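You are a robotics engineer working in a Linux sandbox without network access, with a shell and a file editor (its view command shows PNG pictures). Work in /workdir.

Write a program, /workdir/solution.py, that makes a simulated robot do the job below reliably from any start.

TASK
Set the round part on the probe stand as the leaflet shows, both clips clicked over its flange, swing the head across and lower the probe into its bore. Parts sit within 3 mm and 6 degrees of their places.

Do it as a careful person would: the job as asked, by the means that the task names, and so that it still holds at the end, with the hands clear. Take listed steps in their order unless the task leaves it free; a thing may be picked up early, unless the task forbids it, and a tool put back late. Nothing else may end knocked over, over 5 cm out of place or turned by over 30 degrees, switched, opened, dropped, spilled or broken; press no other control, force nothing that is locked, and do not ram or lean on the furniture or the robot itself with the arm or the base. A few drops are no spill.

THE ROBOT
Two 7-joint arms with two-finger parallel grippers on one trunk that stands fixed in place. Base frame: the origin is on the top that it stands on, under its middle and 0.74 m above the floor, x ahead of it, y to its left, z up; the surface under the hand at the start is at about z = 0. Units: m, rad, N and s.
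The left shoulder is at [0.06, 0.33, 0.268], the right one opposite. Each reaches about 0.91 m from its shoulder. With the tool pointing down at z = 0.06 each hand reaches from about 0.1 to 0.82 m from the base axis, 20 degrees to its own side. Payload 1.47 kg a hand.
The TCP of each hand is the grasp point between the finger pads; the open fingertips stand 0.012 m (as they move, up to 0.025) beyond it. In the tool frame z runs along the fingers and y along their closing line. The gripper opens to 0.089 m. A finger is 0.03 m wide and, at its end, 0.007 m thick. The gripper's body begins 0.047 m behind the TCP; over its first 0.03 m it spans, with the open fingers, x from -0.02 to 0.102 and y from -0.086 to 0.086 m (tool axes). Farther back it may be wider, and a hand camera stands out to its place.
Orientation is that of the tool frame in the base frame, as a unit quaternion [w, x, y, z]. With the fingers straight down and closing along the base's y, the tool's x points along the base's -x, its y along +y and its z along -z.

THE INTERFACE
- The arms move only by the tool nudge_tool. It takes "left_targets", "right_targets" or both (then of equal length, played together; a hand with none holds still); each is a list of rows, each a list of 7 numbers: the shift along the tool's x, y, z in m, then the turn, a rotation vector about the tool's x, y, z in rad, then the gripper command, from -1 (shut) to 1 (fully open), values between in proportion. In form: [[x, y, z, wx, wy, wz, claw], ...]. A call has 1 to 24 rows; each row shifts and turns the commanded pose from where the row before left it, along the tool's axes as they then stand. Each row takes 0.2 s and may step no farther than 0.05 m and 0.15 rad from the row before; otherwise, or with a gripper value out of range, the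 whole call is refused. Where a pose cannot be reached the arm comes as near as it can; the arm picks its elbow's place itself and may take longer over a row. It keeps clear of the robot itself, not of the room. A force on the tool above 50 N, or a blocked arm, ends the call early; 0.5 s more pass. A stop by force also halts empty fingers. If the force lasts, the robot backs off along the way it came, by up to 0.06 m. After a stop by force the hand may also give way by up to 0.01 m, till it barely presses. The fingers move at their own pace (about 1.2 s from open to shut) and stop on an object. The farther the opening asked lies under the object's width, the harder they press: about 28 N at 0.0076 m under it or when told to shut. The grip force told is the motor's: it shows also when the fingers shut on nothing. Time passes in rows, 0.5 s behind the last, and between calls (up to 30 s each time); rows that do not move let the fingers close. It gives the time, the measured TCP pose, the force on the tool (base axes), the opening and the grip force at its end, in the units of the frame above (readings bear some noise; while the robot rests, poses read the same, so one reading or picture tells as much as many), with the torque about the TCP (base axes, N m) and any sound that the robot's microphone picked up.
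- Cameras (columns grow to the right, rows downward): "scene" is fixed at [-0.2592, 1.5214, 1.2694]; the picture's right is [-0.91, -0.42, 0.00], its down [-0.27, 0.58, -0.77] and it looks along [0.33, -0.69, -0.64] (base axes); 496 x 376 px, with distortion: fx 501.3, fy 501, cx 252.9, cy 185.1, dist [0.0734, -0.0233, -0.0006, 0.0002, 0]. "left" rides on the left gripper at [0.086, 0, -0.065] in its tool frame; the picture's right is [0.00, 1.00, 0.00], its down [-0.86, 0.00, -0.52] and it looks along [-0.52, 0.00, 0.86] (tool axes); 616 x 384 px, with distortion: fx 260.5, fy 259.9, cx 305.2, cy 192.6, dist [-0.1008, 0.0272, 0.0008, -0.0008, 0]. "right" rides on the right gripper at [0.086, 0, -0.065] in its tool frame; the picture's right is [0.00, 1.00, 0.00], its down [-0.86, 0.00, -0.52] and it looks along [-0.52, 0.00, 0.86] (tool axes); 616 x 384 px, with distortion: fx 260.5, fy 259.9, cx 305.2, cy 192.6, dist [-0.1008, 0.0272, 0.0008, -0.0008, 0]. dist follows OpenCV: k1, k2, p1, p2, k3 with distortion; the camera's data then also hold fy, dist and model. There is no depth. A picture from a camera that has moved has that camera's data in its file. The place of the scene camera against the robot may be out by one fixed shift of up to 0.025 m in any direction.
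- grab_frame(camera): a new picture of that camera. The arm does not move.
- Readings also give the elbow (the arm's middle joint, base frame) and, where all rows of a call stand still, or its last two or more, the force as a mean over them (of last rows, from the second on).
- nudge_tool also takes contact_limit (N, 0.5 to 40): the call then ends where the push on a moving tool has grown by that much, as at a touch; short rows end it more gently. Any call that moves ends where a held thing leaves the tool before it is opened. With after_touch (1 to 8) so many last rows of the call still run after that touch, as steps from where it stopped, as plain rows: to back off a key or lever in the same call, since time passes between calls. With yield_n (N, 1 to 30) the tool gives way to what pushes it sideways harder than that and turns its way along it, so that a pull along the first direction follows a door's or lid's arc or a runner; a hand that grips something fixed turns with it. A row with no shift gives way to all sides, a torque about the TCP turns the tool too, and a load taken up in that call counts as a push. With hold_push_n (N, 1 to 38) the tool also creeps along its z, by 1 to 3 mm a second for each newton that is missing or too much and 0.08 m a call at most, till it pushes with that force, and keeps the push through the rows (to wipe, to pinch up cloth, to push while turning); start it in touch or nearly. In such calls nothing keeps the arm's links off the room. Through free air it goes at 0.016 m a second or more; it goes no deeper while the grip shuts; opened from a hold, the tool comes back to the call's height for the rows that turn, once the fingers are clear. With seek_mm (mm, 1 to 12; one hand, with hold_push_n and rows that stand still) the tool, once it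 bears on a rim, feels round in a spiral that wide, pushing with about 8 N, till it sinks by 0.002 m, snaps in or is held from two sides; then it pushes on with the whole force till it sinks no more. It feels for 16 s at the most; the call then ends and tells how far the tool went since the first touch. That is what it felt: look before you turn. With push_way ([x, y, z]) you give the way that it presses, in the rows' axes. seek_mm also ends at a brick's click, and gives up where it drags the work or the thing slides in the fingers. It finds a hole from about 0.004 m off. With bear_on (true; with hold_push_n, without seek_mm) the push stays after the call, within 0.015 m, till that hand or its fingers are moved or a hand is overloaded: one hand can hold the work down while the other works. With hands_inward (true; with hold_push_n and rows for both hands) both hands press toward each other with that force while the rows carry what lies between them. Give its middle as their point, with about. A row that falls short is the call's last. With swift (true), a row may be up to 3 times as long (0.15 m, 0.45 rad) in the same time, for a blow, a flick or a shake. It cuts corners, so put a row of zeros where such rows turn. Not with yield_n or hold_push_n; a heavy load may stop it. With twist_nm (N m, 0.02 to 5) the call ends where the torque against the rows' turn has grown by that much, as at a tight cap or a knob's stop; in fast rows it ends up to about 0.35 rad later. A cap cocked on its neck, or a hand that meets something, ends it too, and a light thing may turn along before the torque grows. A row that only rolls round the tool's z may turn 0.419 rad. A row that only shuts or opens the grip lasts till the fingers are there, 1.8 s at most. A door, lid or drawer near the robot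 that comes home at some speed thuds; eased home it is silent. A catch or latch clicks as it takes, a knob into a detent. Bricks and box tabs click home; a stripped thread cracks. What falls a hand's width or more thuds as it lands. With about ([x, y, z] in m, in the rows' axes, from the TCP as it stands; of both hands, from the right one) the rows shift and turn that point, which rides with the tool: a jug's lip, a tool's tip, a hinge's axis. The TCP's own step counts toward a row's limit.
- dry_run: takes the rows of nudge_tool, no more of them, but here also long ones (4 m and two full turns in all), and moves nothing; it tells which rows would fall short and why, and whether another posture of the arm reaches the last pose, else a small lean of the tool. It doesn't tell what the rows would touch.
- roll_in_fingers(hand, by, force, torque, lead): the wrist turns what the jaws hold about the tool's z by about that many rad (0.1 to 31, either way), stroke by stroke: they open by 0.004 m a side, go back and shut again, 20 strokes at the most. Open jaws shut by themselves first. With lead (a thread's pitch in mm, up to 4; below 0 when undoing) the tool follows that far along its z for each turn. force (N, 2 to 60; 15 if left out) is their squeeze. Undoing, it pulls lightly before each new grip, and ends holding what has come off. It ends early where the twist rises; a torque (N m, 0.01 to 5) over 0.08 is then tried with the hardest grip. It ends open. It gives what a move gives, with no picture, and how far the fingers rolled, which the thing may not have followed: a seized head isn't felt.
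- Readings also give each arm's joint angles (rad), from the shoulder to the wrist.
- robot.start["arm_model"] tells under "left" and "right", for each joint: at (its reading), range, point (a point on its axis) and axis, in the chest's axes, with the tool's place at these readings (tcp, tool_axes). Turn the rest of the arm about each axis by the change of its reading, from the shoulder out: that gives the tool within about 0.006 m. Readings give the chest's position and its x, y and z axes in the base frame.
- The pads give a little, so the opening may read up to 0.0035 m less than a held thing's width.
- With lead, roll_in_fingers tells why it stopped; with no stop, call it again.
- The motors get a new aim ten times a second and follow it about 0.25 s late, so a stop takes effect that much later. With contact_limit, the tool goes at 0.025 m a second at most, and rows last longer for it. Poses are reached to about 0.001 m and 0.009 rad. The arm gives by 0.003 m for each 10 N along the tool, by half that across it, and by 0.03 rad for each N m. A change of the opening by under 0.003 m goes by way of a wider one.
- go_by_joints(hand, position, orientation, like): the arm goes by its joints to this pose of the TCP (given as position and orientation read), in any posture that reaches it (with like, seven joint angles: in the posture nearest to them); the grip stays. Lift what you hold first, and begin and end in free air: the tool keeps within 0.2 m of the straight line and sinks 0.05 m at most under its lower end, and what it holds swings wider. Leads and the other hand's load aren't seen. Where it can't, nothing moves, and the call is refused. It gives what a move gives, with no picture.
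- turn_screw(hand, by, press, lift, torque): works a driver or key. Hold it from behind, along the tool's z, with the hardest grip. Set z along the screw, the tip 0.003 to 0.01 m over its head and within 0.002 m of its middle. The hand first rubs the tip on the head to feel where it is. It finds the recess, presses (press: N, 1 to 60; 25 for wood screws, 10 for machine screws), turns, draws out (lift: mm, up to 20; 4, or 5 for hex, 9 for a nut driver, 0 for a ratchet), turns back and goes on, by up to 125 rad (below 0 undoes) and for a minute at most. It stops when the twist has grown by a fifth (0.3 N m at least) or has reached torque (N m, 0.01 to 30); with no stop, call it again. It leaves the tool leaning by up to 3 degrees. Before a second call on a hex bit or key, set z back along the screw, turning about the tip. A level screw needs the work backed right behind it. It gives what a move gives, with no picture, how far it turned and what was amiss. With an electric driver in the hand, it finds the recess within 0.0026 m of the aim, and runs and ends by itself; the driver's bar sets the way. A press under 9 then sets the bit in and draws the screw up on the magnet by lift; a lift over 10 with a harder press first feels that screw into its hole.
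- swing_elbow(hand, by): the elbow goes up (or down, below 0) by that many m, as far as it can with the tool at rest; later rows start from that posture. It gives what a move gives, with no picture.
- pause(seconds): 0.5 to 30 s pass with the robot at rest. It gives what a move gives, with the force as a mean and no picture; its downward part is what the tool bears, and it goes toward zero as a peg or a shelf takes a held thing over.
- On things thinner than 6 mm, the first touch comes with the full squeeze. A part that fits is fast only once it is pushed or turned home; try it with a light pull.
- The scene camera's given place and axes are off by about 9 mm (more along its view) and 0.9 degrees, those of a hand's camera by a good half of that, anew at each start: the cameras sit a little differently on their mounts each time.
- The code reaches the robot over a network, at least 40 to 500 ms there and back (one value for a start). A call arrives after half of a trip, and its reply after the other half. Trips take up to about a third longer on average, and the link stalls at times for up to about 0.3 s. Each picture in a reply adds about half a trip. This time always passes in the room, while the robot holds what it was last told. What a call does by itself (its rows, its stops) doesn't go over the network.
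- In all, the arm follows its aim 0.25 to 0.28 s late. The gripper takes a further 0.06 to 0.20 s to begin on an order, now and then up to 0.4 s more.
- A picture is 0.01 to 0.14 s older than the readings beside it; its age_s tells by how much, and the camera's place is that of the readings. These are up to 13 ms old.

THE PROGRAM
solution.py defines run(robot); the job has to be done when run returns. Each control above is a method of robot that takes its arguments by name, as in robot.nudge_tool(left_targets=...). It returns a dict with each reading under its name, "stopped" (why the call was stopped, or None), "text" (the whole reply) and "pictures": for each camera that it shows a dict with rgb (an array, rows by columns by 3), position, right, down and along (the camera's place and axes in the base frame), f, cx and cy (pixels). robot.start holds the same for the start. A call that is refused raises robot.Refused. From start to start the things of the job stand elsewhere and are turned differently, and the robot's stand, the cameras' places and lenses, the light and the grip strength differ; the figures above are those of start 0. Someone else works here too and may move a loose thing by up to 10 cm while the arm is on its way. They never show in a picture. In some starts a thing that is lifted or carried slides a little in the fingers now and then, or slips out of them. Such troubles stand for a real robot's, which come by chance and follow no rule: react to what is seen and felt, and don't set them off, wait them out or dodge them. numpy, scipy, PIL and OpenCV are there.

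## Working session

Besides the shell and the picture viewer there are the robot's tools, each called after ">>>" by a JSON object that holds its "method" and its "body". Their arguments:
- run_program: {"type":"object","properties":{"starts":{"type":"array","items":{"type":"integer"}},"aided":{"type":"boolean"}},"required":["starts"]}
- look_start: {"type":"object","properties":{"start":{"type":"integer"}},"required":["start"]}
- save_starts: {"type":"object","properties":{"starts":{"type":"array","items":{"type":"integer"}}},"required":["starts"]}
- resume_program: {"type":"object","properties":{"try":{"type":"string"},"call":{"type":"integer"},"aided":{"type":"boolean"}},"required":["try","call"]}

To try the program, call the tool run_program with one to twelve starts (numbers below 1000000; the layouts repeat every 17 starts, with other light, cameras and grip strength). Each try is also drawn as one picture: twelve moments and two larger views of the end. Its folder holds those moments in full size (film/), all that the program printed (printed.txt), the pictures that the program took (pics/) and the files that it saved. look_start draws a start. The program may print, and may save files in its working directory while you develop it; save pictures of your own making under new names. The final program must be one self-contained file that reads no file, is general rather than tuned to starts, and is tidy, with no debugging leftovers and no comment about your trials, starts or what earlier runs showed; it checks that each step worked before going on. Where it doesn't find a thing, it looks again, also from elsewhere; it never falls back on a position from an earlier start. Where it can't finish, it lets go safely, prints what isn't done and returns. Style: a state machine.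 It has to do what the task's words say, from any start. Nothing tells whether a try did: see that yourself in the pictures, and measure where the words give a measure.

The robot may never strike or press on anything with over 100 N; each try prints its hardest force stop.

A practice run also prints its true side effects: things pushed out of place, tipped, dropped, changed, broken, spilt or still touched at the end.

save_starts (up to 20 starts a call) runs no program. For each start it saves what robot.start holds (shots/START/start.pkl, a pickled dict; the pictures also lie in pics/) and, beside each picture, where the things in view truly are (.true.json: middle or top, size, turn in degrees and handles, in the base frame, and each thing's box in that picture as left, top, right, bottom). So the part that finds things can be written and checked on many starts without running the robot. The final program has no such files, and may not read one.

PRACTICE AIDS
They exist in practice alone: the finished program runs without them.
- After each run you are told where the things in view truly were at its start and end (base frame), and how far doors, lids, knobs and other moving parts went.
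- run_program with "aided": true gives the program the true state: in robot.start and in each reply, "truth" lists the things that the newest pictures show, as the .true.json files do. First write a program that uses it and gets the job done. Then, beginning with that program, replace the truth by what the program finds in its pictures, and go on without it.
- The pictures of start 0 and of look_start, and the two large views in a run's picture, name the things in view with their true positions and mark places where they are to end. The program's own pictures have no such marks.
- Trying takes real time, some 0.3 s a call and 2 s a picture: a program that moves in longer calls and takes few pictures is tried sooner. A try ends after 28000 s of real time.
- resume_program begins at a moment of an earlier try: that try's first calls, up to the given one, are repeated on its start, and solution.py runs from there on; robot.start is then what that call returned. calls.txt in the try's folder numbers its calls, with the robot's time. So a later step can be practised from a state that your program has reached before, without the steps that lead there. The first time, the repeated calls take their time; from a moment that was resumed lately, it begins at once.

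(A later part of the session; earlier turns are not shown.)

>>> {"method": "run_program", "body": {"starts": [51,52,53,54,58,60], "aided": true}}

```text
start 51: the program ran to its end; ended at 903 s after 530 calls; force stops 0; side effects: none; picture: runs/034_start51/film.png
truly, at the start (base frame, m): glass insert middle [0.332, 0.675, 0.007], turned 53.0 degrees; round part middle [0.126, 0.548, 0.012], turned -125.0 degrees; centring pin middle [0.351, 0.215, 0.019], turned -169.0 degrees; centring pin middle [0.081, 0.405, 0.019], turned -157.0 degrees; centring pin middle [0.16, 0.37, 0.006], turned -149.0 degrees; stage clip middle [0.198, 0.33, 0.007], turned -29.0 degrees; stage clip middle [0.348, 0.356, 0.007], turned -23.0 degrees; leaflet middle [0.623, -0.115, 0.133], turned -90.0 degrees; blue mandrel middle [0.058, 0.75, 0.025], turned 90.0 degrees; blue mandrel middle [0.112, 0.75, 0.025], turned 90.0 degrees; blue mandrel middle [0.058, 0.804, 0.025], turned 90.0 degrees; datum ball middle [0.166, 0.75, 0.031], turned 90.0 degrees; blue mandrel middle [0.112, 0.804, 0.025], turned 90.0 degrees; datum ball middle [0.166, 0.804, 0.031], turned 90.0 degrees; carrying knob middle [-0.01, 0.818, 0.02], turned 90.0 degrees; mandrel holder middle [0.139, 0.777, 0.01], turned -90.0 degrees
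truly, at the end (base frame, m): glass insert middle [0.263, 0.518, 0.042], turned -15.0 degrees; round part middle [0.126, 0.548, 0.012], turned -125.0 degrees; centring pin middle [0.238, 0.543, 0.047], turned 145.0 degrees; centring pin middle [0.299, 0.518, 0.047], turned 93.0 degrees; stage clip middle [0.198, 0.33, 0.007], turned -29.0 degrees; stage clip middle [0.348, 0.356, 0.007], turned -23.0 degrees; carrying knob middle [-0.01, 0.818, 0.02], turned 90.0 degrees; carrying knob middle [-0.01, 0.88, 0.02], turned 90.0 degrees; blue mandrel middle [0.058, 0.804, 0.025], turned 90.0 degrees; blue mandrel middle [0.058, 0.75, 0.025], turned 90.0 degrees; blue mandrel middle [0.112, 0.804, 0.025], turned 90.0 degrees; black thumb nut middle [0.014, 0.942, 0.007], turned 90.0 degrees; blue mandrel middle [0.112, 0.75, 0.025], turned 90.0 degrees; mandrel holder middle [0.139, 0.777, 0.01], turned -90.0 degrees; datum ball middle [0.166, 0.804, 0.031], turned 90.0 degrees; datum ball middle [0.166, 0.75, 0.031], turned 90.0 degrees
truly, parts that move: small probe head slides from 0 (shut) to 50 (open) mm: 0 at the start, 0 to 0 on the way, 0 at the end; swivel column turns from 0 (shut) to 90 (open) degrees: 0 at the start, 0 to 0 on the way, 0 at the end
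setback: the fingers did not close on the centring pin
setback: the centring pin is not where it was
setback: no centring pin is to be seen
setback: the centring pin is not where it was
setback: the centring pin is not where it was
setback: the centring pin is not where it was
setback: the centring pin is not where it was
setback: the fingers touched something on their way to the centring pin
setback: the centring pin is not where it was
setback: the centring pin is not where it was
not done: setting centring pin 3, setting the round part, setting the left clip, setting the right clip, swinging the head across and lowering the probe
real 1110 cpu 189 seated 3

start 52: the program ran to its end; ended at 1412 s after 673 calls; force stops 0; side effects: none; picture: runs/034_start52/film.png
truly, at the start (base frame, m): glass insert middle [0.248, 0.472, 0.007], turned -74.0 degrees; round part middle [0.411, 0.451, 0.012], turned 124.0 degrees; centring pin middle [0.135, 0.239, 0.019], turned 46.0 degrees; centring pin middle [0.434, 0.239, 0.019], turned -155.0 degrees; centring pin middle [0.364, 0.024, 0.019], turned -148.0 degrees; stage clip middle [0.167, 0.078, 0.007], turned 103.0 degrees; stage clip middle [0.134, 0.111, 0.007], turned -176.0 degrees; small probe head middle [0.37, 0.4, 0.2], slid to 0.0 (shut 0.0, open 0.05); swivel column middle [0.386, 0.318, 0.118], turned to 0.0 degrees (shut 0.0, open 90.0); pin holder middle [0.229, 0.129, 0.01], turned -60.0 degrees; clear window ring middle [0.436, -0.129, 0.004], turned 90.0 degrees; blue bezel middle [0.276, -0.112, 0.004], turned -90.0 degrees; leaflet middle [0.608, 0.245, 0.133], turned -94.0 degrees; leaflet middle [0.392, 0.785, 0.133], turned -90.0 degrees; mandrel holder middle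 [0.139, 0.577, 0.01], turned -90.0 degrees
truly, at the end (base frame, m): glass insert middle [0.264, 0.319, 0.042], turned -154.0 degrees; round part middle [0.263, 0.319, 0.061], turned 9.0 degrees; centring pin middle [0.299, 0.319, 0.047], turned 26.0 degrees; centring pin middle [0.238, 0.344, 0.047], turned -56.0 degrees; centring pin middle [0.239, 0.293, 0.047], turned -62.0 degrees; stage clip middle [0.264, 0.359, 0.052], turned -2.0 degrees; stage clip middle [0.264, 0.278, 0.052], turned -179.0 degrees; small probe head middle [0.304, 0.303, 0.15], slid to 0.05 (shut 0.0, open 0.05); swivel column middle [0.386, 0.318, 0.118], turned to 90.0 degrees (shut 0.0, open 90.0); blue mandrel middle [0.112, 0.55, 0.025], turned 90.0 degrees; mandrel holder middle [0.139, 0.577, 0.01], turned -90.0 degrees; pin holder middle [0.228, 0.129, 0.01], turned -60.0 degrees; carrying knob middle [-0.01, 0.618, 0.02], turned 90.0 degrees; leaflet middle [0.608, 0.245, 0.133], turned -94.0 degrees; leaflet middle [0.392, 0.785, 0.133], turned -90.0 degrees; carrying knob middle [-0.01, 0.68, 0.02], turned 90.0 degrees
truly, parts that move: small probe head slides from 0 (shut) to 50 (open) mm: 0 at the start, 0 to 50 on the way, 50 at the end; swivel column turns from 0 (shut) to 90 (open) degrees: 0 at the start, 0 to 90 on the way, 90 at the end
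setback: the clip has been moved
done: the part is clipped to the stand and the probe is in its bore
real 1422 cpu 160 seated 7

start 53: the program ran to its end; ended at 1114 s after 595 calls; force stops 0; side effects: none; picture: runs/034_start53/film.png
truly, at the start (base frame, m): glass insert middle [0.136, 0.204, 0.007], turned -99.0 degrees; round part middle [0.36, 0.503, 0.012], turned 99.0 degrees; centring pin middle [0.169, 0.31, 0.019], turned 12.0 degrees; centring pin middle [0.387, 0.225, 0.019], turned -104.0 degrees; centring pin middle [0.365, 0.064, 0.019], turned -96.0 degrees; stage clip middle [0.172, 0.401, 0.007], turned 133.0 degrees; stage clip middle [0.401, 0.148, 0.007], turned -169.0 degrees; leaflet middle [0.581, 0.202, 0.133], turned -79.0 degrees; swivel column middle [0.386, 0.318, 0.118], turned to 0.0 degrees (shut 0.0, open 90.0); pin holder middle [0.269, 0.14, 0.01], turned -90.0 degrees; clear window ring middle [0.436, -0.129, 0.004], turned 90.0 degrees; small probe head middle [0.37, 0.4, 0.2], slid to 0.0 (shut 0.0, open 0.05); datum ball middle [0.166, 0.604, 0.031], turned 90.0 degrees; datum ball middle [0.22, 0.604, 0.031], turned 90.0 degrees; leaflet middle [0.393, 0.785, 0.133], turned -90.0 degrees; inspection pallet middle [0.159, 0.785, 0.037], turned -90.0 degrees
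truly, at the end (base frame, m): glass insert middle [0.265, 0.318, 0.042], turned -134.0 degrees; round part middle [0.265, 0.315, 0.061], turned 171.0 degrees; centring pin middle [0.239, 0.344, 0.047], turned -24.0 degrees; centring pin middle [0.3, 0.318, 0.047], turned -94.0 degrees; centring pin middle [0.239, 0.292, 0.047], turned 50.0 degrees; stage clip middle [0.172, 0.401, 0.007], turned 133.0 degrees; stage clip middle [0.401, 0.148, 0.007], turned -169.0 degrees; swivel column middle [0.386, 0.318, 0.118], turned to 0.0 degrees (shut 0.0, open 90.0); leaflet middle [0.581, 0.202, 0.133], turned -79.0 degrees; small probe head middle [0.37, 0.4, 0.2], slid to 0.0 (shut 0.0, open 0.05); pin holder middle [0.269, 0.14, 0.01], turned -90.0 degrees; clear window ring middle [0.436, -0.129, 0.004], turned 90.0 degrees; blue bezel middle [0.276, -0.112, 0.004], turned -90.0 degrees
truly, parts that move: swivel column turns from 0 (shut) to 90 (open) degrees: 0 at the start, 0 to 0 on the way, 0 at the end; small probe head slides from 0 (shut) to 50 (open) mm: 0 at the start, 0 to 0 on the way, 0 at the end
setback: the round part does not sit as it should
setback: the round part is not where it was
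setback: no round part is to be seen
setback: no round part is to be seen
setback: no round part is to be seen
setback: no round part is to be seen
setback: no round part is to be seen
setback: no round part is to be seen
setback: no round part is to be seen
setback: no round part is to be seen
not done: setting the round part, setting the left clip, setting the right clip, swinging the head across and lowering the probe
real 1244 cpu 222 seated 4

start 54: the program ran to its end; ended at 1008 s after 537 calls; force stops 0; side effects: none; picture: runs/034_start54/film.png
truly, at the start (base frame, m): glass insert middle [0.204, 0.534, 0.007], turned -24.0 degrees; round part middle [0.109, 0.432, 0.012], turned -171.0 degrees; centring pin middle [0.175, 0.312, 0.019], turned -8.0 degrees; centring pin middle [0.386, 0.234, 0.019], turned -78.0 degrees; centring pin middle [0.312, 0.126, 0.019], turned -60.0 degrees; stage clip middle [0.175, 0.244, 0.007], turned 59.0 degrees; stage clip middle [0.139, 0.165, 0.007], turned 51.0 degrees; blue mandrel middle [0.058, 0.704, 0.025], turned 90.0 degrees; blue mandrel middle [0.112, 0.704, 0.025], turned 90.0 degrees; blue mandrel middle [0.058, 0.65, 0.025], turned 90.0 degrees; carrying knob middle [-0.01, 0.718, 0.02], turned 90.0 degrees; datum ball middle [0.166, 0.704, 0.031], turned 90.0 degrees; blue mandrel middle [0.112, 0.65, 0.025], turned 90.0 degrees; carrying knob middle [-0.01, 0.78, 0.02], turned 90.0 degrees; datum ball middle [0.166, 0.65, 0.031], turned 90.0 degrees; mandrel holder middle [0.139, 0.677, 0.01], turned -90.0 degrees
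truly, at the end (base frame, m): glass insert middle [0.264, 0.418, 0.042], turned -122.0 degrees; round part middle [0.264, 0.419, 0.061], turned 70.0 degrees; centring pin middle [0.238, 0.392, 0.047], turned 40.0 degrees; centring pin middle [0.3, 0.418, 0.047], turned -8.0 degrees; centring pin middle [0.238, 0.443, 0.047], turned -16.0 degrees; stage clip middle [0.264, 0.459, 0.052], turned 0.0 degrees; stage clip middle [0.264, 0.378, 0.052], turned 180.0 degrees; small probe head middle [0.304, 0.403, 0.15], slid to 0.05 (shut 0.0, open 0.05); swivel column middle [0.386, 0.418, 0.118], turned to 89.9 degrees (shut 0.0, open 90.0); pin holder middle [0.269, 0.24, 0.01], turned -90.0 degrees; leaflet middle [0.606, 0.362, 0.133], turned -94.0 degrees; mandrel holder middle [0.139, 0.677, 0.01], turned -90.0 degrees
truly, parts that move: small probe head slides from 0 (shut) to 50 (open) mm: 0 at the start, 0 to 50 on the way, 50 at the end; swivel column turns from 0 (shut) to 90 (open) degrees: 0 at the start, 0 to 90 on the way, 89.9 at the end
done: the part is clipped to the stand and the probe is in its bore
real 1097 cpu 117 seated 7

start 58: the program ran to its end; ended at 786 s after 503 calls; force stops 0; side effects: none; picture: runs/034_start58/film.png
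truly, at the start (base frame, m): glass insert middle [0.11, 0.639, 0.007], turned 137.0 degrees; round part middle [0.358, 0.684, 0.012], turned -108.0 degrees; centring pin middle [0.147, 0.54, 0.019], turned -163.0 degrees; centring pin middle [0.259, 0.383, 0.019], turned -41.0 degrees; centring pin middle [0.189, 0.395, 0.019], turned -2.0 degrees; stage clip middle [0.074, 0.556, 0.007], turned 39.0 degrees; stage clip middle [0.274, 0.266, 0.007], turned -178.0 degrees; blue mandrel middle [0.058, 0.75, 0.025], turned 90.0 degrees; blue mandrel middle [0.112, 0.75, 0.025], turned 90.0 degrees; blue mandrel middle [0.058, 0.804, 0.025], turned 90.0 degrees; datum ball middle [0.166, 0.75, 0.031], turned 90.0 degrees; blue mandrel middle [0.112, 0.804, 0.025], turned 90.0 degrees; datum ball middle [0.166, 0.804, 0.031], turned 90.0 degrees; carrying knob middle [-0.01, 0.818, 0.02], turned 90.0 degrees; mandrel holder middle [0.139, 0.777, 0.01], turned -90.0 degrees; datum ball middle [0.22, 0.804, 0.031], turned 90.0 degrees
truly, at the end (base frame, m): round part middle [0.264, 0.518, 0.061], turned -139.0 degrees; centring pin middle [0.238, 0.493, 0.047], turned 15.0 degrees; centring pin middle [0.238, 0.543, 0.047], turned -96.0 degrees; stage clip middle [0.264, 0.478, 0.052], turned -180.0 degrees; stage clip middle [0.264, 0.559, 0.052], turned 1.0 degrees; small probe head middle [0.304, 0.503, 0.15], slid to 0.05 (shut 0.0, open 0.05); swivel column middle [0.386, 0.518, 0.118], turned to 89.9 degrees (shut 0.0, open 90.0); datum ball middle [0.166, 0.75, 0.031], turned 90.0 degrees; blue mandrel middle [0.112, 0.75, 0.025], turned 90.0 degrees; pin holder middle [0.345, 0.284, 0.01], turned -94.0 degrees; datum ball middle [0.22, 0.804, 0.031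], turned 90.0 degrees; datum ball middle [0.166, 0.804, 0.031], turned 90.0 degrees; mandrel holder middle [0.139, 0.777, 0.01], turned -90.0 degrees; leaflet middle [0.576, 0.366, 0.133], turned -87.0 degrees; blue mandrel middle [0.058, 0.75, 0.025], turned 90.0 degrees; blue mandrel middle [0.112, 0.804, 0.025], turned 90.0 degrees
truly, parts that move: small probe head slides from 0 (shut) to 50 (open) mm: 0 at the start, 0 to 50 on the way, 50 at the end; swivel column turns from 0 (shut) to 90 (open) degrees: 0 at the start, 0 to 90 on the way, 89.9 at the end
done: the part is clipped to the stand and the probe is in its bore
real 967 cpu 114 seated 7

start 60: the program ran to its end; ended at 856 s after 514 calls; force stops 0; side effects: none; picture: runs/034_start60/film.png
truly, at the start (base frame, m): glass insert middle [0.332, 0.699, 0.007], turned 154.0 degrees; round part middle [0.118, 0.499, 0.012], turned 167.0 degrees; centring pin middle [0.24, 0.425, 0.019], turned 40.0 degrees; centring pin middle [0.193, 0.333, 0.019], turned -72.0 degrees; centring pin middle [0.389, 0.38, 0.019], turned 106.0 degrees; stage clip middle [0.403, 0.42, 0.007], turned 63.0 degrees; stage clip middle [0.197, 0.257, 0.007], turned -84.0 degrees; leaflet middle [0.623, -0.115, 0.133], turned -90.0 degrees; clear window ring middle [0.436, 0.071, 0.004], turned 90.0 degrees; blue mandrel middle [0.058, 0.75, 0.025], turned 90.0 degrees; blue mandrel middle [0.112, 0.75, 0.025], turned 90.0 degrees; blue mandrel middle [0.058, 0.804, 0.025], turned 90.0 degrees; datum ball middle [0.166, 0.75, 0.031], turned 90.0 degrees; blue mandrel middle [0.112, 0.804, 0.025], turned 90.0 degrees; datum ball middle [0.166, 0.804, 0.031], turned 90.0 degrees; carrying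 knob middle [-0.01, 0.818, 0.02], turned 90.0 degrees
truly, at the end (base frame, m): glass insert middle [0.264, 0.519, 0.042], turned 82.0 degrees; round part middle [0.263, 0.518, 0.061], turned -69.0 degrees; centring pin middle [0.238, 0.543, 0.047], turned -109.0 degrees; centring pin middle [0.239, 0.493, 0.047], turned 15.0 degrees; centring pin middle [0.3, 0.519, 0.047], turned 165.0 degrees; stage clip middle [0.264, 0.558, 0.052], turned 0.0 degrees; stage clip middle [0.264, 0.477, 0.052], turned -180.0 degrees; small probe head middle [0.304, 0.503, 0.15], slid to 0.05 (shut 0.0, open 0.05); swivel column middle [0.386, 0.518, 0.118], turned to 89.8 degrees (shut 0.0, open 90.0); pin holder middle [0.28, 0.32, 0.01], turned -82.0 degrees; datum ball middle [0.166, 0.75, 0.031], turned 90.0 degrees; blue mandrel middle [0.112, 0.75, 0.025], turned 90.0 degrees; datum ball middle [0.22, 0.804, 0.031], turned 90.0 degrees; leaflet middle [0.561, 0.361, 0.133], turned -88.0 degrees; datum ball middle [0.166, 0.804, 0.031], turned 90.0 degrees; mandrel holder middle [0.139, 0.777, 0.01], turned -90.0 degrees
truly, parts that move: small probe head slides from 0 (shut) to 50 (open) mm: 0 at the start, 0 to 50 on the way, 50 at the end; swivel column turns from 0 (shut) to 90 (open) degrees: 0 at the start, 0 to 90 on the way, 89.8 at the end
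setback: the left clip has sprung out again
done: the part is clipped to the stand and the probe is in its bore
real 1020 cpu 114 seated 7
```

```bash
cd /workdir; cat src/a_geom.py src/c_things.py src/d_world.py
```

```text
"""Mount the round part on the probe stand, clip it, swing the head across and lower the probe.

Units are m, rad, N and s.  A pose is a 4 x 4 matrix; unless named otherwise it is in the base frame.
"""
import contextlib
import copy
import itertools
import re
from dataclasses import dataclass, replace
from functools import cached_property

import cv2
import numpy as np
from scipy import ndimage
from scipy.linalg import block_diag
from scipy.spatial.transform import Rotation

MM = 0.001
DEG = np.pi / 180
UP = np.array([0.0, 0.0, 1.0])


class Setback(Exception):
    """A step did not work out; the state machine may try it again."""


class NoWay(Setback):
    """The arm cannot get to a pose; another one may do."""


# ---------------------------------------------------------------- poses

def turn(axis, angle):
    """Pose(s) turned about the axis 0, 1 or 2."""
    angle = np.asarray(angle, float)
    i, j = (axis + 1) % 3, (axis + 2) % 3
    out = np.tile(np.eye(4), angle.shape + (1, 1))
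    out[..., i, i] = out[..., j, j] = np.cos(angle)
    out[..., j, i] = np.sin(angle)
    out[..., i, j] = -np.sin(angle)
    return out


def shift(*offset):
    """Pose(s) shifted by three numbers or by vector(s)."""
    offset = np.asarray(offset[0] if len(offset) == 1 else offset, float)
    out = np.tile(np.eye(4), offset.shape[:-1] + (1, 1))
    out[..., :3, 3] = offset
    return out


def motion(step):
    """Pose(s) from six numbers: a shift and a rotation vector."""
    step = np.array(step, float)
    out = shift(step[..., :3])
    out[..., :3, :3] = Rotation.from_rotvec(step[..., 3:].reshape(-1, 3)).as_matrix().reshape(step.shape[:-1] + (3, 3))
    return out


def inverse(pose):
    return np.linalg.inv(pose)


def difference(start, end):
    """The six numbers that lead from one pose to another, in the first one's axes."""
    step = inverse(start) @ end
    return np.concatenate([step[:3, 3], Rotation.from_matrix(step[:3, :3]).as_rotvec()])


def apply(pose, points):
    """Points (M x 3) carried by one pose (gives M x 3) or by N poses (gives N x M x 3)."""
    points = np.asarray(points, float)
    if points.ndim == 1:
        return pose[..., :3, :3] @ points + pose[..., :3, 3]
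    return points @ np.swapaxes(pose[..., :3, :3], -1, -2) + pose[..., None, :3, 3]


def length(vectors):
    return np.sqrt(np.einsum("...i,...i", vectors, vectors))


def extent(points):
    """The lowest and the highest corner of the box round some points (M x 3)."""
    columns = np.ascontiguousarray(points.T)
    return columns.min(1, initial=np.inf), columns.max(1, initial=-np.inf)


def wrap(angle):
    return (angle + np.pi) % (2 * np.pi) - np.pi


def heading(vector):
    return np.arctan2(vector[..., 1], vector[..., 0])


def ramp(values, zero, one):
    return np.clip((values - zero) / (one - zero), 0, 1)


def circle(radius, z=0.0, count=32):
    angles = np.arange(count) * 2 * np.pi / count
    return np.stack([radius * np.cos(angles), radius * np.sin(angles), np.full(count, z)], 1)


# ---------------------------------------------------------------- shapes

class Box:
    """A box between two corners (given in mm)."""

    def __init__(self, low, high, colour=None):
        self.low, self.high, self.colour = np.array(low) * MM, np.array(high) * MM, colour
        self.vertices = np.array(list(itertools.product(*zip(self.low, self.high))))

    def distance(self, points):
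        beyond = np.maximum(self.low - points, points - self.high)
        most = np.maximum(np.maximum(beyond[..., 0], beyond[..., 1]), beyond[..., 2])
        return length(np.maximum(beyond, 0)) + np.minimum(most, 0)


class Round:
    """An upright cylinder or cone between two heights (given in mm)."""

    def __init__(self, heights, radii, colour=None, at=(0, 0)):
        self.heights, self.radii = np.array(heights) * MM, np.broadcast_to(radii, 2) * MM
        self.at, self.colour = np.array([*at, 0]) * MM, colour
        self.vertices = np.vstack([circle(r, z) for r, z in zip(self.radii, self.heights)]) + self.at

    def distance(self, points):
        z = points[..., 2]
        out = length(points[..., :2] - self.at[:2]) - np.interp(z, self.heights, self.radii)
        over = np.maximum(self.heights[0] - z, z - self.heights[1])
        return np.sqrt(np.maximum(out, 0) ** 2 + np.maximum(over, 0) ** 2) + np.minimum(np.maximum(out, over), 0)


class Shape:
    """A rigid body made of convex pieces."""

    def __init__(self, *pieces):
        self.pieces = pieces
        self.vertices = np.vstack([piece.vertices for piece in pieces])
        self.middle = (self.vertices.min(0) + self.vertices.max(0)) / 2
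        self.reach = length(self.vertices - self.middle).max()
        self.bounds = np.array([[piece.vertices.min(0), piece.vertices.max(0)] for piece in pieces])
        self.core = np.vstack([0.4 * p.vertices[::len(p.vertices) // 8] + 0.6 * p.vertices.mean(0) for p in pieces])

    def distance(self, pose, points, horizon):
        """Distance of points (M x 3) from the body; those beyond the horizon read as the horizon."""
        out = np.full(len(points), horizon)
        near = length(points - apply(pose, self.middle)) < self.reach + horizon
        if near.any():
            local = (points[near] - pose[:3, 3]) @ pose[:3, :3]
            low, high = extent(local)
            gaps = length(np.maximum(np.maximum(self.bounds[:, 0] - high, low - self.bounds[:, 1]), 0))
            out[near] = np.min([out[near]] + [p.distance(local) for p, gap in zip(self.pieces, gaps) if gap < horizon], 0)
        return out


def spheres(*chains):
    """Rows of centre and radius from chains of (from, to, radius, count), given in mm."""
    return np.array([[*centre, radius] for start, end, radius, count in chains
                     for centre in np.linspace(start, end, count)]) * MM



def lowest(poses, body):
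    """How high a body of spheres is over the table at each of some poses."""
    return (poses[..., 2, :3] @ body[:, :3].T - body[:, 3]).min(-1) + poses[..., 2, 3]


# ---------------------------------------------------------------- the things of the job

@dataclass(eq=False)
class Kind:
    """What a thing of the job looks like and where the fingers take it.  Its z axis is its own upright."""
    name: str
    shape: Shape
    hint: dict = None       # colour: points round the anchor that show it, however the thing is turned
    samples: dict = None    # colour: points of the thing's own frame that show it
    marks: tuple = ()       # flat circles that show from above
    anchor: float = 0.0     # height of a point on the axis; things that may lie any way have one
    waists: tuple = ()      # the pieces that the fingers can take; only the first will do for seating it
    is_round: bool = False
    count: int = 1


@dataclass(eq=False)
class Thing:
    kind: Kind
    pose: np.ndarray
    quality: float = 1.0    # how well it fitted the pictures
    troubles: int = 0       # how often it could not be moved as planned

    @property
    def middle(self):
        return self.pose[:3, :3] @ self.kind.shape.middle + self.pose[:3, 3]

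    def distance(self, points, horizon=0.08):
        return self.kind.shape.distance(self.pose, points, horizon)

    @property
    def is_upright(self):
        return self.pose[2, 2] > np.cos(15 * DEG)

    def overlaps(self, other):
        return (other.distance(apply(self.pose, self.kind.shape.core)) < 0).any()


def rings(*rows):
    """Points on circles given as (radius in mm, height in mm, count)."""
    return np.vstack([circle(radius * MM, z * MM, count) for radius, z, count in rows])


def lattice(xs, ys, zs):
    return np.array(list(itertools.product(xs, ys, zs))) * MM


def ball(radius):
    """A middle and six points round it, at a radius in mm."""
    return np.vstack([np.zeros(3), np.eye(3), -np.eye(3)]) * radius * MM


def mark(radius, z, colour, at=(0, 0)):
    return Round((z, z), radius, colour, at)


STAGE_TOP, RECESS_FLOOR, HOLDER_TOP, PEG_LENGTH = 0.040, 0.035, 0.020, 0.012
PIN_HOLES = ((35.6, 0), (-25.2, 25.2), (-25.2, -25.2))
SOCKETS = ((0, 50), (0, -50))
HOLDER_HOLES = ((-29.5, -46), (-29.5, 0), (-29.5, 46), (36.4, -30), (36.4, 30))

STAND = Kind(
    "stand",
    Shape(Box((-54, -66, 20), (54, 66, 40)), Box((-67, -76, 0), (80, 76, 20)), Box((80, -68, 0), (110, 68, 20)),
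          Box((110, -55, 0), (140, 55, 20)), Box((140, -42, 0), (166, 42, 20)), Round((20, 36), 32, at=(122, 0)),
          Round((36, 237), 24, at=(122, 0)), Round((113, 128), 30, at=(122, 0))),
    hint={"pale": rings((13, 35, 8)), "slate": rings((42, 40, 12))},
    samples={"pale": np.vstack([rings((18, 35, 8)), lattice([72], [-62, -35, 35, 62], [20])]),
             "slate": np.vstack([lattice([-48, 48], [-45, -20, 20, 45], [40]), lattice([-25, 25], [-60, 60], [40])]),
             "dark": np.array([(*at, 40) for at in PIN_HOLES + SOCKETS]) * MM},
    marks=(mark(22, 34.8, "pale"), mark(27, 40, "dark"), *(mark(4.6, 40, "dark", at) for at in PIN_HOLES),
           *(mark(6.65, 40, "pale", at) for at in SOCKETS), *(mark(4.4, 40, "dark", at) for at in SOCKETS),
           *(mark(3, 40, "pale", at) for at in itertools.product((-45, 45), (-57, 57)))))

COLUMN, KNOB = shift(0.122, 0, 0), Round((223, 251), 15, "dark", at=(0, 122))
PARKED, ASIDE, ACROSS, STROKE = 0.0, 40 * DEG, 90 * DEG, 0.050
HEAD = Kind(
    "head",
    Shape(Box((-27, -27, 176), (27, 27, 228)), Box((-13, 25, 186), (13, 100, 218)),
          Box((-70, 96, 183), (24, 146, 224), "pale"), Box((-70, 96, 177), (24, 148, 226)),
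          Round((137, 177), 25, at=(-42, 122)), Round((135, 177), 9, at=(0, 122)), Round((112, 135), 3, at=(0, 122)),
          Round((226, 252), 15, at=(0, 122))),
    samples={"pale": lattice([-63, -45, -28], [101, 122, 143], [226]),
             "dark": rings((10, 250, 8)) + KNOB.at, "slate": lattice([-8, 8], [40, 60, 80], [218])},
    marks=(KNOB,))

HOLDER = Kind(
    "holder", Shape(Box((-52, -65, 0), (52, 65, 20), "dark")),
    hint={"dark": rings((20, 20, 6), (45, 20, 12)), "table": rings((95, 0, 12))},
    samples={"dark": lattice([-47, 0, 47], [-60, -20, 20, 60], [20]),
             "table": np.vstack([lattice([-60, 60], [-45, 0, 45], [10]), lattice([-35, 0, 35], [-73, 73], [10])]),
             "pit": np.array([(*at, 20) for at in HOLDER_HOLES]) * MM},
    marks=tuple(mark(5, 20, "dark", at) for at in HOLDER_HOLES))

GLASS_RING = Round((0, 14), 26, "dark")
GLASS_LOOK = {"dark": rings((24.2, 13, 16)), "glass": rings((8, 14, 4), (17, 14, 8)), "light": rings((36, 7, 8))}
GLASS = Kind("glass insert", Shape(GLASS_RING), GLASS_LOOK, GLASS_LOOK, marks=(mark(22.3, 14, "light"),),
             waists=(GLASS_RING,), is_round=True)

FLANGE, BOSS = Round((0, 8), 29), Round((8, 24), 18.3, "pale")
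PART_LOOK = {"pale": rings((25.5, 8, 12), (14, 24, 8)), "dull": rings((36, 4, 12))}
PART = Kind("round part", Shape(FLANGE, mark(29, 8, "pale"), BOSS), PART_LOOK, PART_LOOK,
            marks=(mark(18.3, 24, "pale"), mark(10, 24, "dark")), waists=(BOSS,), is_round=True)

PIN_BODY = Round((12, 30), 6, "brass")
PIN = Kind("centring pin", Shape(Round((0, 12), 4, "brass"), PIN_BODY, Round((30, 37), (6, 3.5), "brass")),
           hint={"brass": ball(4)},
           samples={"brass": rings((2.5, 1.5, 4), (2.5, 7, 3), (4.5, 14, 5), (4.5, 21, 5), (4.5, 29, 5), (2, 35.5, 4))},
           anchor=0.021, waists=(PIN_BODY,), is_round=True, count=3)

SHANK, CAP = Round((12, 30), 6.25, "steel"), Round((33, 48), 8, "red")
CLIP = Kind("clip", Shape(Round((0, 12), 4, "steel"), SHANK, Box((-6, -6, 30), (27, 6, 33), "red"), CAP),
            hint={"red": ball(6)},
            samples={"red": np.vstack([rings((6.5, 35, 6), (6.5, 46.5, 6)), lattice([13, 19, 25], [-4.5, 4.5], [31.5])]),
                     "other": rings((2.5, 1.5, 3), (2.5, 7, 3), (4.5, 14, 4), (4.5, 22, 4))},
            anchor=0.040, waists=(CAP, SHANK), count=2)


@dataclass(eq=False)
class Seat:
    """A place for a thing to go."""
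    name: str
    kind: Kind
    pose: np.ndarray
    depth: float = 0.0      # how far above its place the thing may meet a rim
    drop: float = 0.0       # how much of that depth it may slide down by itself
    any_spin: bool = True
    clicks: bool = False
    thing: Thing = None     # what has been seen to sit in it

    def nearest(self, pose):
        """The seat's pose, spun like the given one where the spin is free."""
        return self.pose @ turn(2, heading((inverse(self.pose) @ pose)[:3, 0]) * self.any_spin)

    def is_met_by(self, pose, aside=2 * MM, spin=4 * DEG):
        off = difference(self.nearest(pose), pose)
        return length(off[:2]) < aside and abs(off[2]) < 2.5 * MM and length(off[3:5]) < 5 * DEG and abs(off[5]) < spin

    def is_taken_by(self, thing):
        return thing.distance(apply(self.pose, [[0, 0, self.depth + 5 * MM]]))[0] < 3 * MM


def holes_of(holder, kind):
    return [Seat("the holder", kind, holder.pose @ shift(x * MM, y * MM, HOLDER_TOP - PEG_LENGTH), PEG_LENGTH, 6 * MM)
            for x, y in HOLDER_HOLES]


def leaflet(stand):
    """The seats on the stand, in the order in which the leaflet fills them."""
    def on_stage(at, z):
        return stand @ shift(at[0] * MM, at[1] * MM, z)

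    floor = STAGE_TOP - PEG_LENGTH
    return [Seat("the glass insert", GLASS, on_stage((0, 0), RECESS_FLOOR), STAGE_TOP - RECESS_FLOOR, 4 * MM),
            *(Seat(f"centring pin {k + 1}", PIN, on_stage(at, floor), PEG_LENGTH, 6 * MM) for k, at in enumerate(PIN_HOLES)),
            Seat("the round part", PART, on_stage((0, 0), RECESS_FLOOR + 0.014), 0.016),
            *(Seat(f"the {side} clip", CLIP, on_stage(at, floor) @ turn(2, heading(-np.array(at))), PEG_LENGTH, any_spin=False, clicks=True)
              for side, at in zip(("left", "right"), SOCKETS))]


# ---------------------------------------------------------------- the known world

class Clutter:
    """Whatever else stands on the table, as heights over a grid; what has not been seen counts as full."""

    CELL, CORNER, CELLS = 0.006, np.array([-0.24, -0.3, 0.0]), (176, 236, 62)
    TALLEST = 0.276         # of the leaflets
    KIT_HEIGHT = 0.084      # of the parts and fixtures of other jobs
    STEEPEST = 2.2          # slope of a leaflet, which leans away from the robot

    def __init__(self):
        self.ground = self.CORNER + self.CELL * np.moveaxis(np.indices(self.CELLS[:2] + (1,))[..., 0], 0, -1)
        self.heights = np.full(self.CELLS[:2], self.TALLEST)
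        self.rebuild()

    def carve(self, picture):
        """Whatever lies on a line of sight to bare table is empty."""
        bare = (picture.colours["table"] > 0.5).astype(np.uint8)
        bare = cv2.dilate(cv2.erode(bare, np.ones((5, 5))), np.ones((3, 3)))
        for z in np.concatenate([np.arange(0, 8), np.arange(8, self.TALLEST / self.CELL, 2)]) * self.CELL:
            higher = self.heights > z
            pixels = (picture.project(self.ground[higher] + z * UP) + 0.5).clip(0, picture.camera.size - 1).astype(int)
            self.heights[higher] = np.where(bare[pixels[:, 1], pixels[:, 0]], z, self.heights[higher])

    def make_room(self, thing):
        """A thing that is known by its shape is no clutter."""
        near = thing.distance((self.ground + 5 * MM * UP).reshape(-1, 3)) < 0.016
        self.heights[near.reshape(self.heights.shape)] = 0

    def leaflet_faces(self, heights):
        """Heights that cover the leaflets.  Their ends overhang, so each rises from its foot whatever shows under it."""
        tall = ndimage.binary_opening((heights > 2 * self.KIT_HEIGHT) & (self.ground[..., 0] > 0.25), np.ones((9, 9)))
        foot = ndimage.binary_dilation(tall, np.ones((1, 3)), 25, mask=heights > 0)
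        foot = ndimage.binary_dilation(foot, np.ones((3, 3)), 8, mask=heights > 0)
        faces = np.zeros_like(heights)
        for behind in range(36):
            faces[behind:][foot[:len(foot) - behind]] = self.STEEPEST * (behind + 2) * self.CELL
        return ndimage.maximum_filter1d(faces, 5).clip(0, self.TALLEST)

    def rebuild(self):
        """Work out the distances anew.  Low, narrow strips are tape; narrow slits come from green in drawings."""
        heights = np.where(self.heights > 0.015, self.heights, ndimage.grey_opening(self.heights, (3, 3)))
        heights = ndimage.grey_closing(heights, (5, 5))
        heights = np.maximum(np.minimum(heights, self.KIT_HEIGHT), self.leaflet_faces(heights))
        free = np.arange(self.CELLS[2]) * self.CELL >= heights[..., None] - MM
        self.field = (ndimage.distance_transform_edt(free) * self.CELL - 3 * MM).astype(np.float32)

    def distance(self, points):
        return ndimage.map_coordinates(self.field, ((points - self.CORNER) / self.CELL).T, order=1, mode="nearest")


class World:
    """The table, the things whose places are known, and the clutter."""

    FAR_SIDE, RIGHT_SIDE = 0.72, -0.24      # beyond these are the wall and the other arm

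    def __init__(self, base):
        self.things = [Thing(Kind("mast", MAST), np.eye(4)), Thing(Kind("pedestal", PEDESTAL), base)]
        self.clutter = Clutter()
        self.snags = []     # tool poses at which something went wrong

    def update_clutter(self, pictures):
        for picture in pictures:
            self.clutter.carve(picture)
        for thing in self.things:
            self.clutter.make_room(thing)
        self.clutter.rebuild()

    def altered(self, without=(), added=()):
        """The same world with some things taken out or put in."""
        other = copy.copy(self)
        other.things = [thing for thing in self.things if thing not in without] + list(added)
        return other

    def distance(self, points, horizon=0.09):
        """Distance of points (... x 3) from everything that stands on the table."""
        flat = points.reshape(-1, 3)
        out = np.minimum(self.clutter.distance(flat), np.minimum(self.FAR_SIDE - flat[:, 0], flat[:, 1] - self.RIGHT_SIDE))
        middles = np.array([thing.middle for thing in self.things])
        for thing, gap in zip(self.things, length(middles - middles.clip(*extent(flat)))):
            if gap < thing.kind.shape.reach + horizon:
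                out = np.minimum(out, thing.distance(flat, horizon))
        return out.reshape(points.shape[:-1])

    def room_round(self, centres, radii):
        """The least room round each set of spheres (... x M)."""
        return (self.distance(centres, radii.max() + 0.03) - radii).min(-1)

    def clearance(self, poses, body):
        """The least room round a body of spheres at each of some poses."""
        return self.room_round(apply(poses, body[:, :3]), body[:, 3])
```

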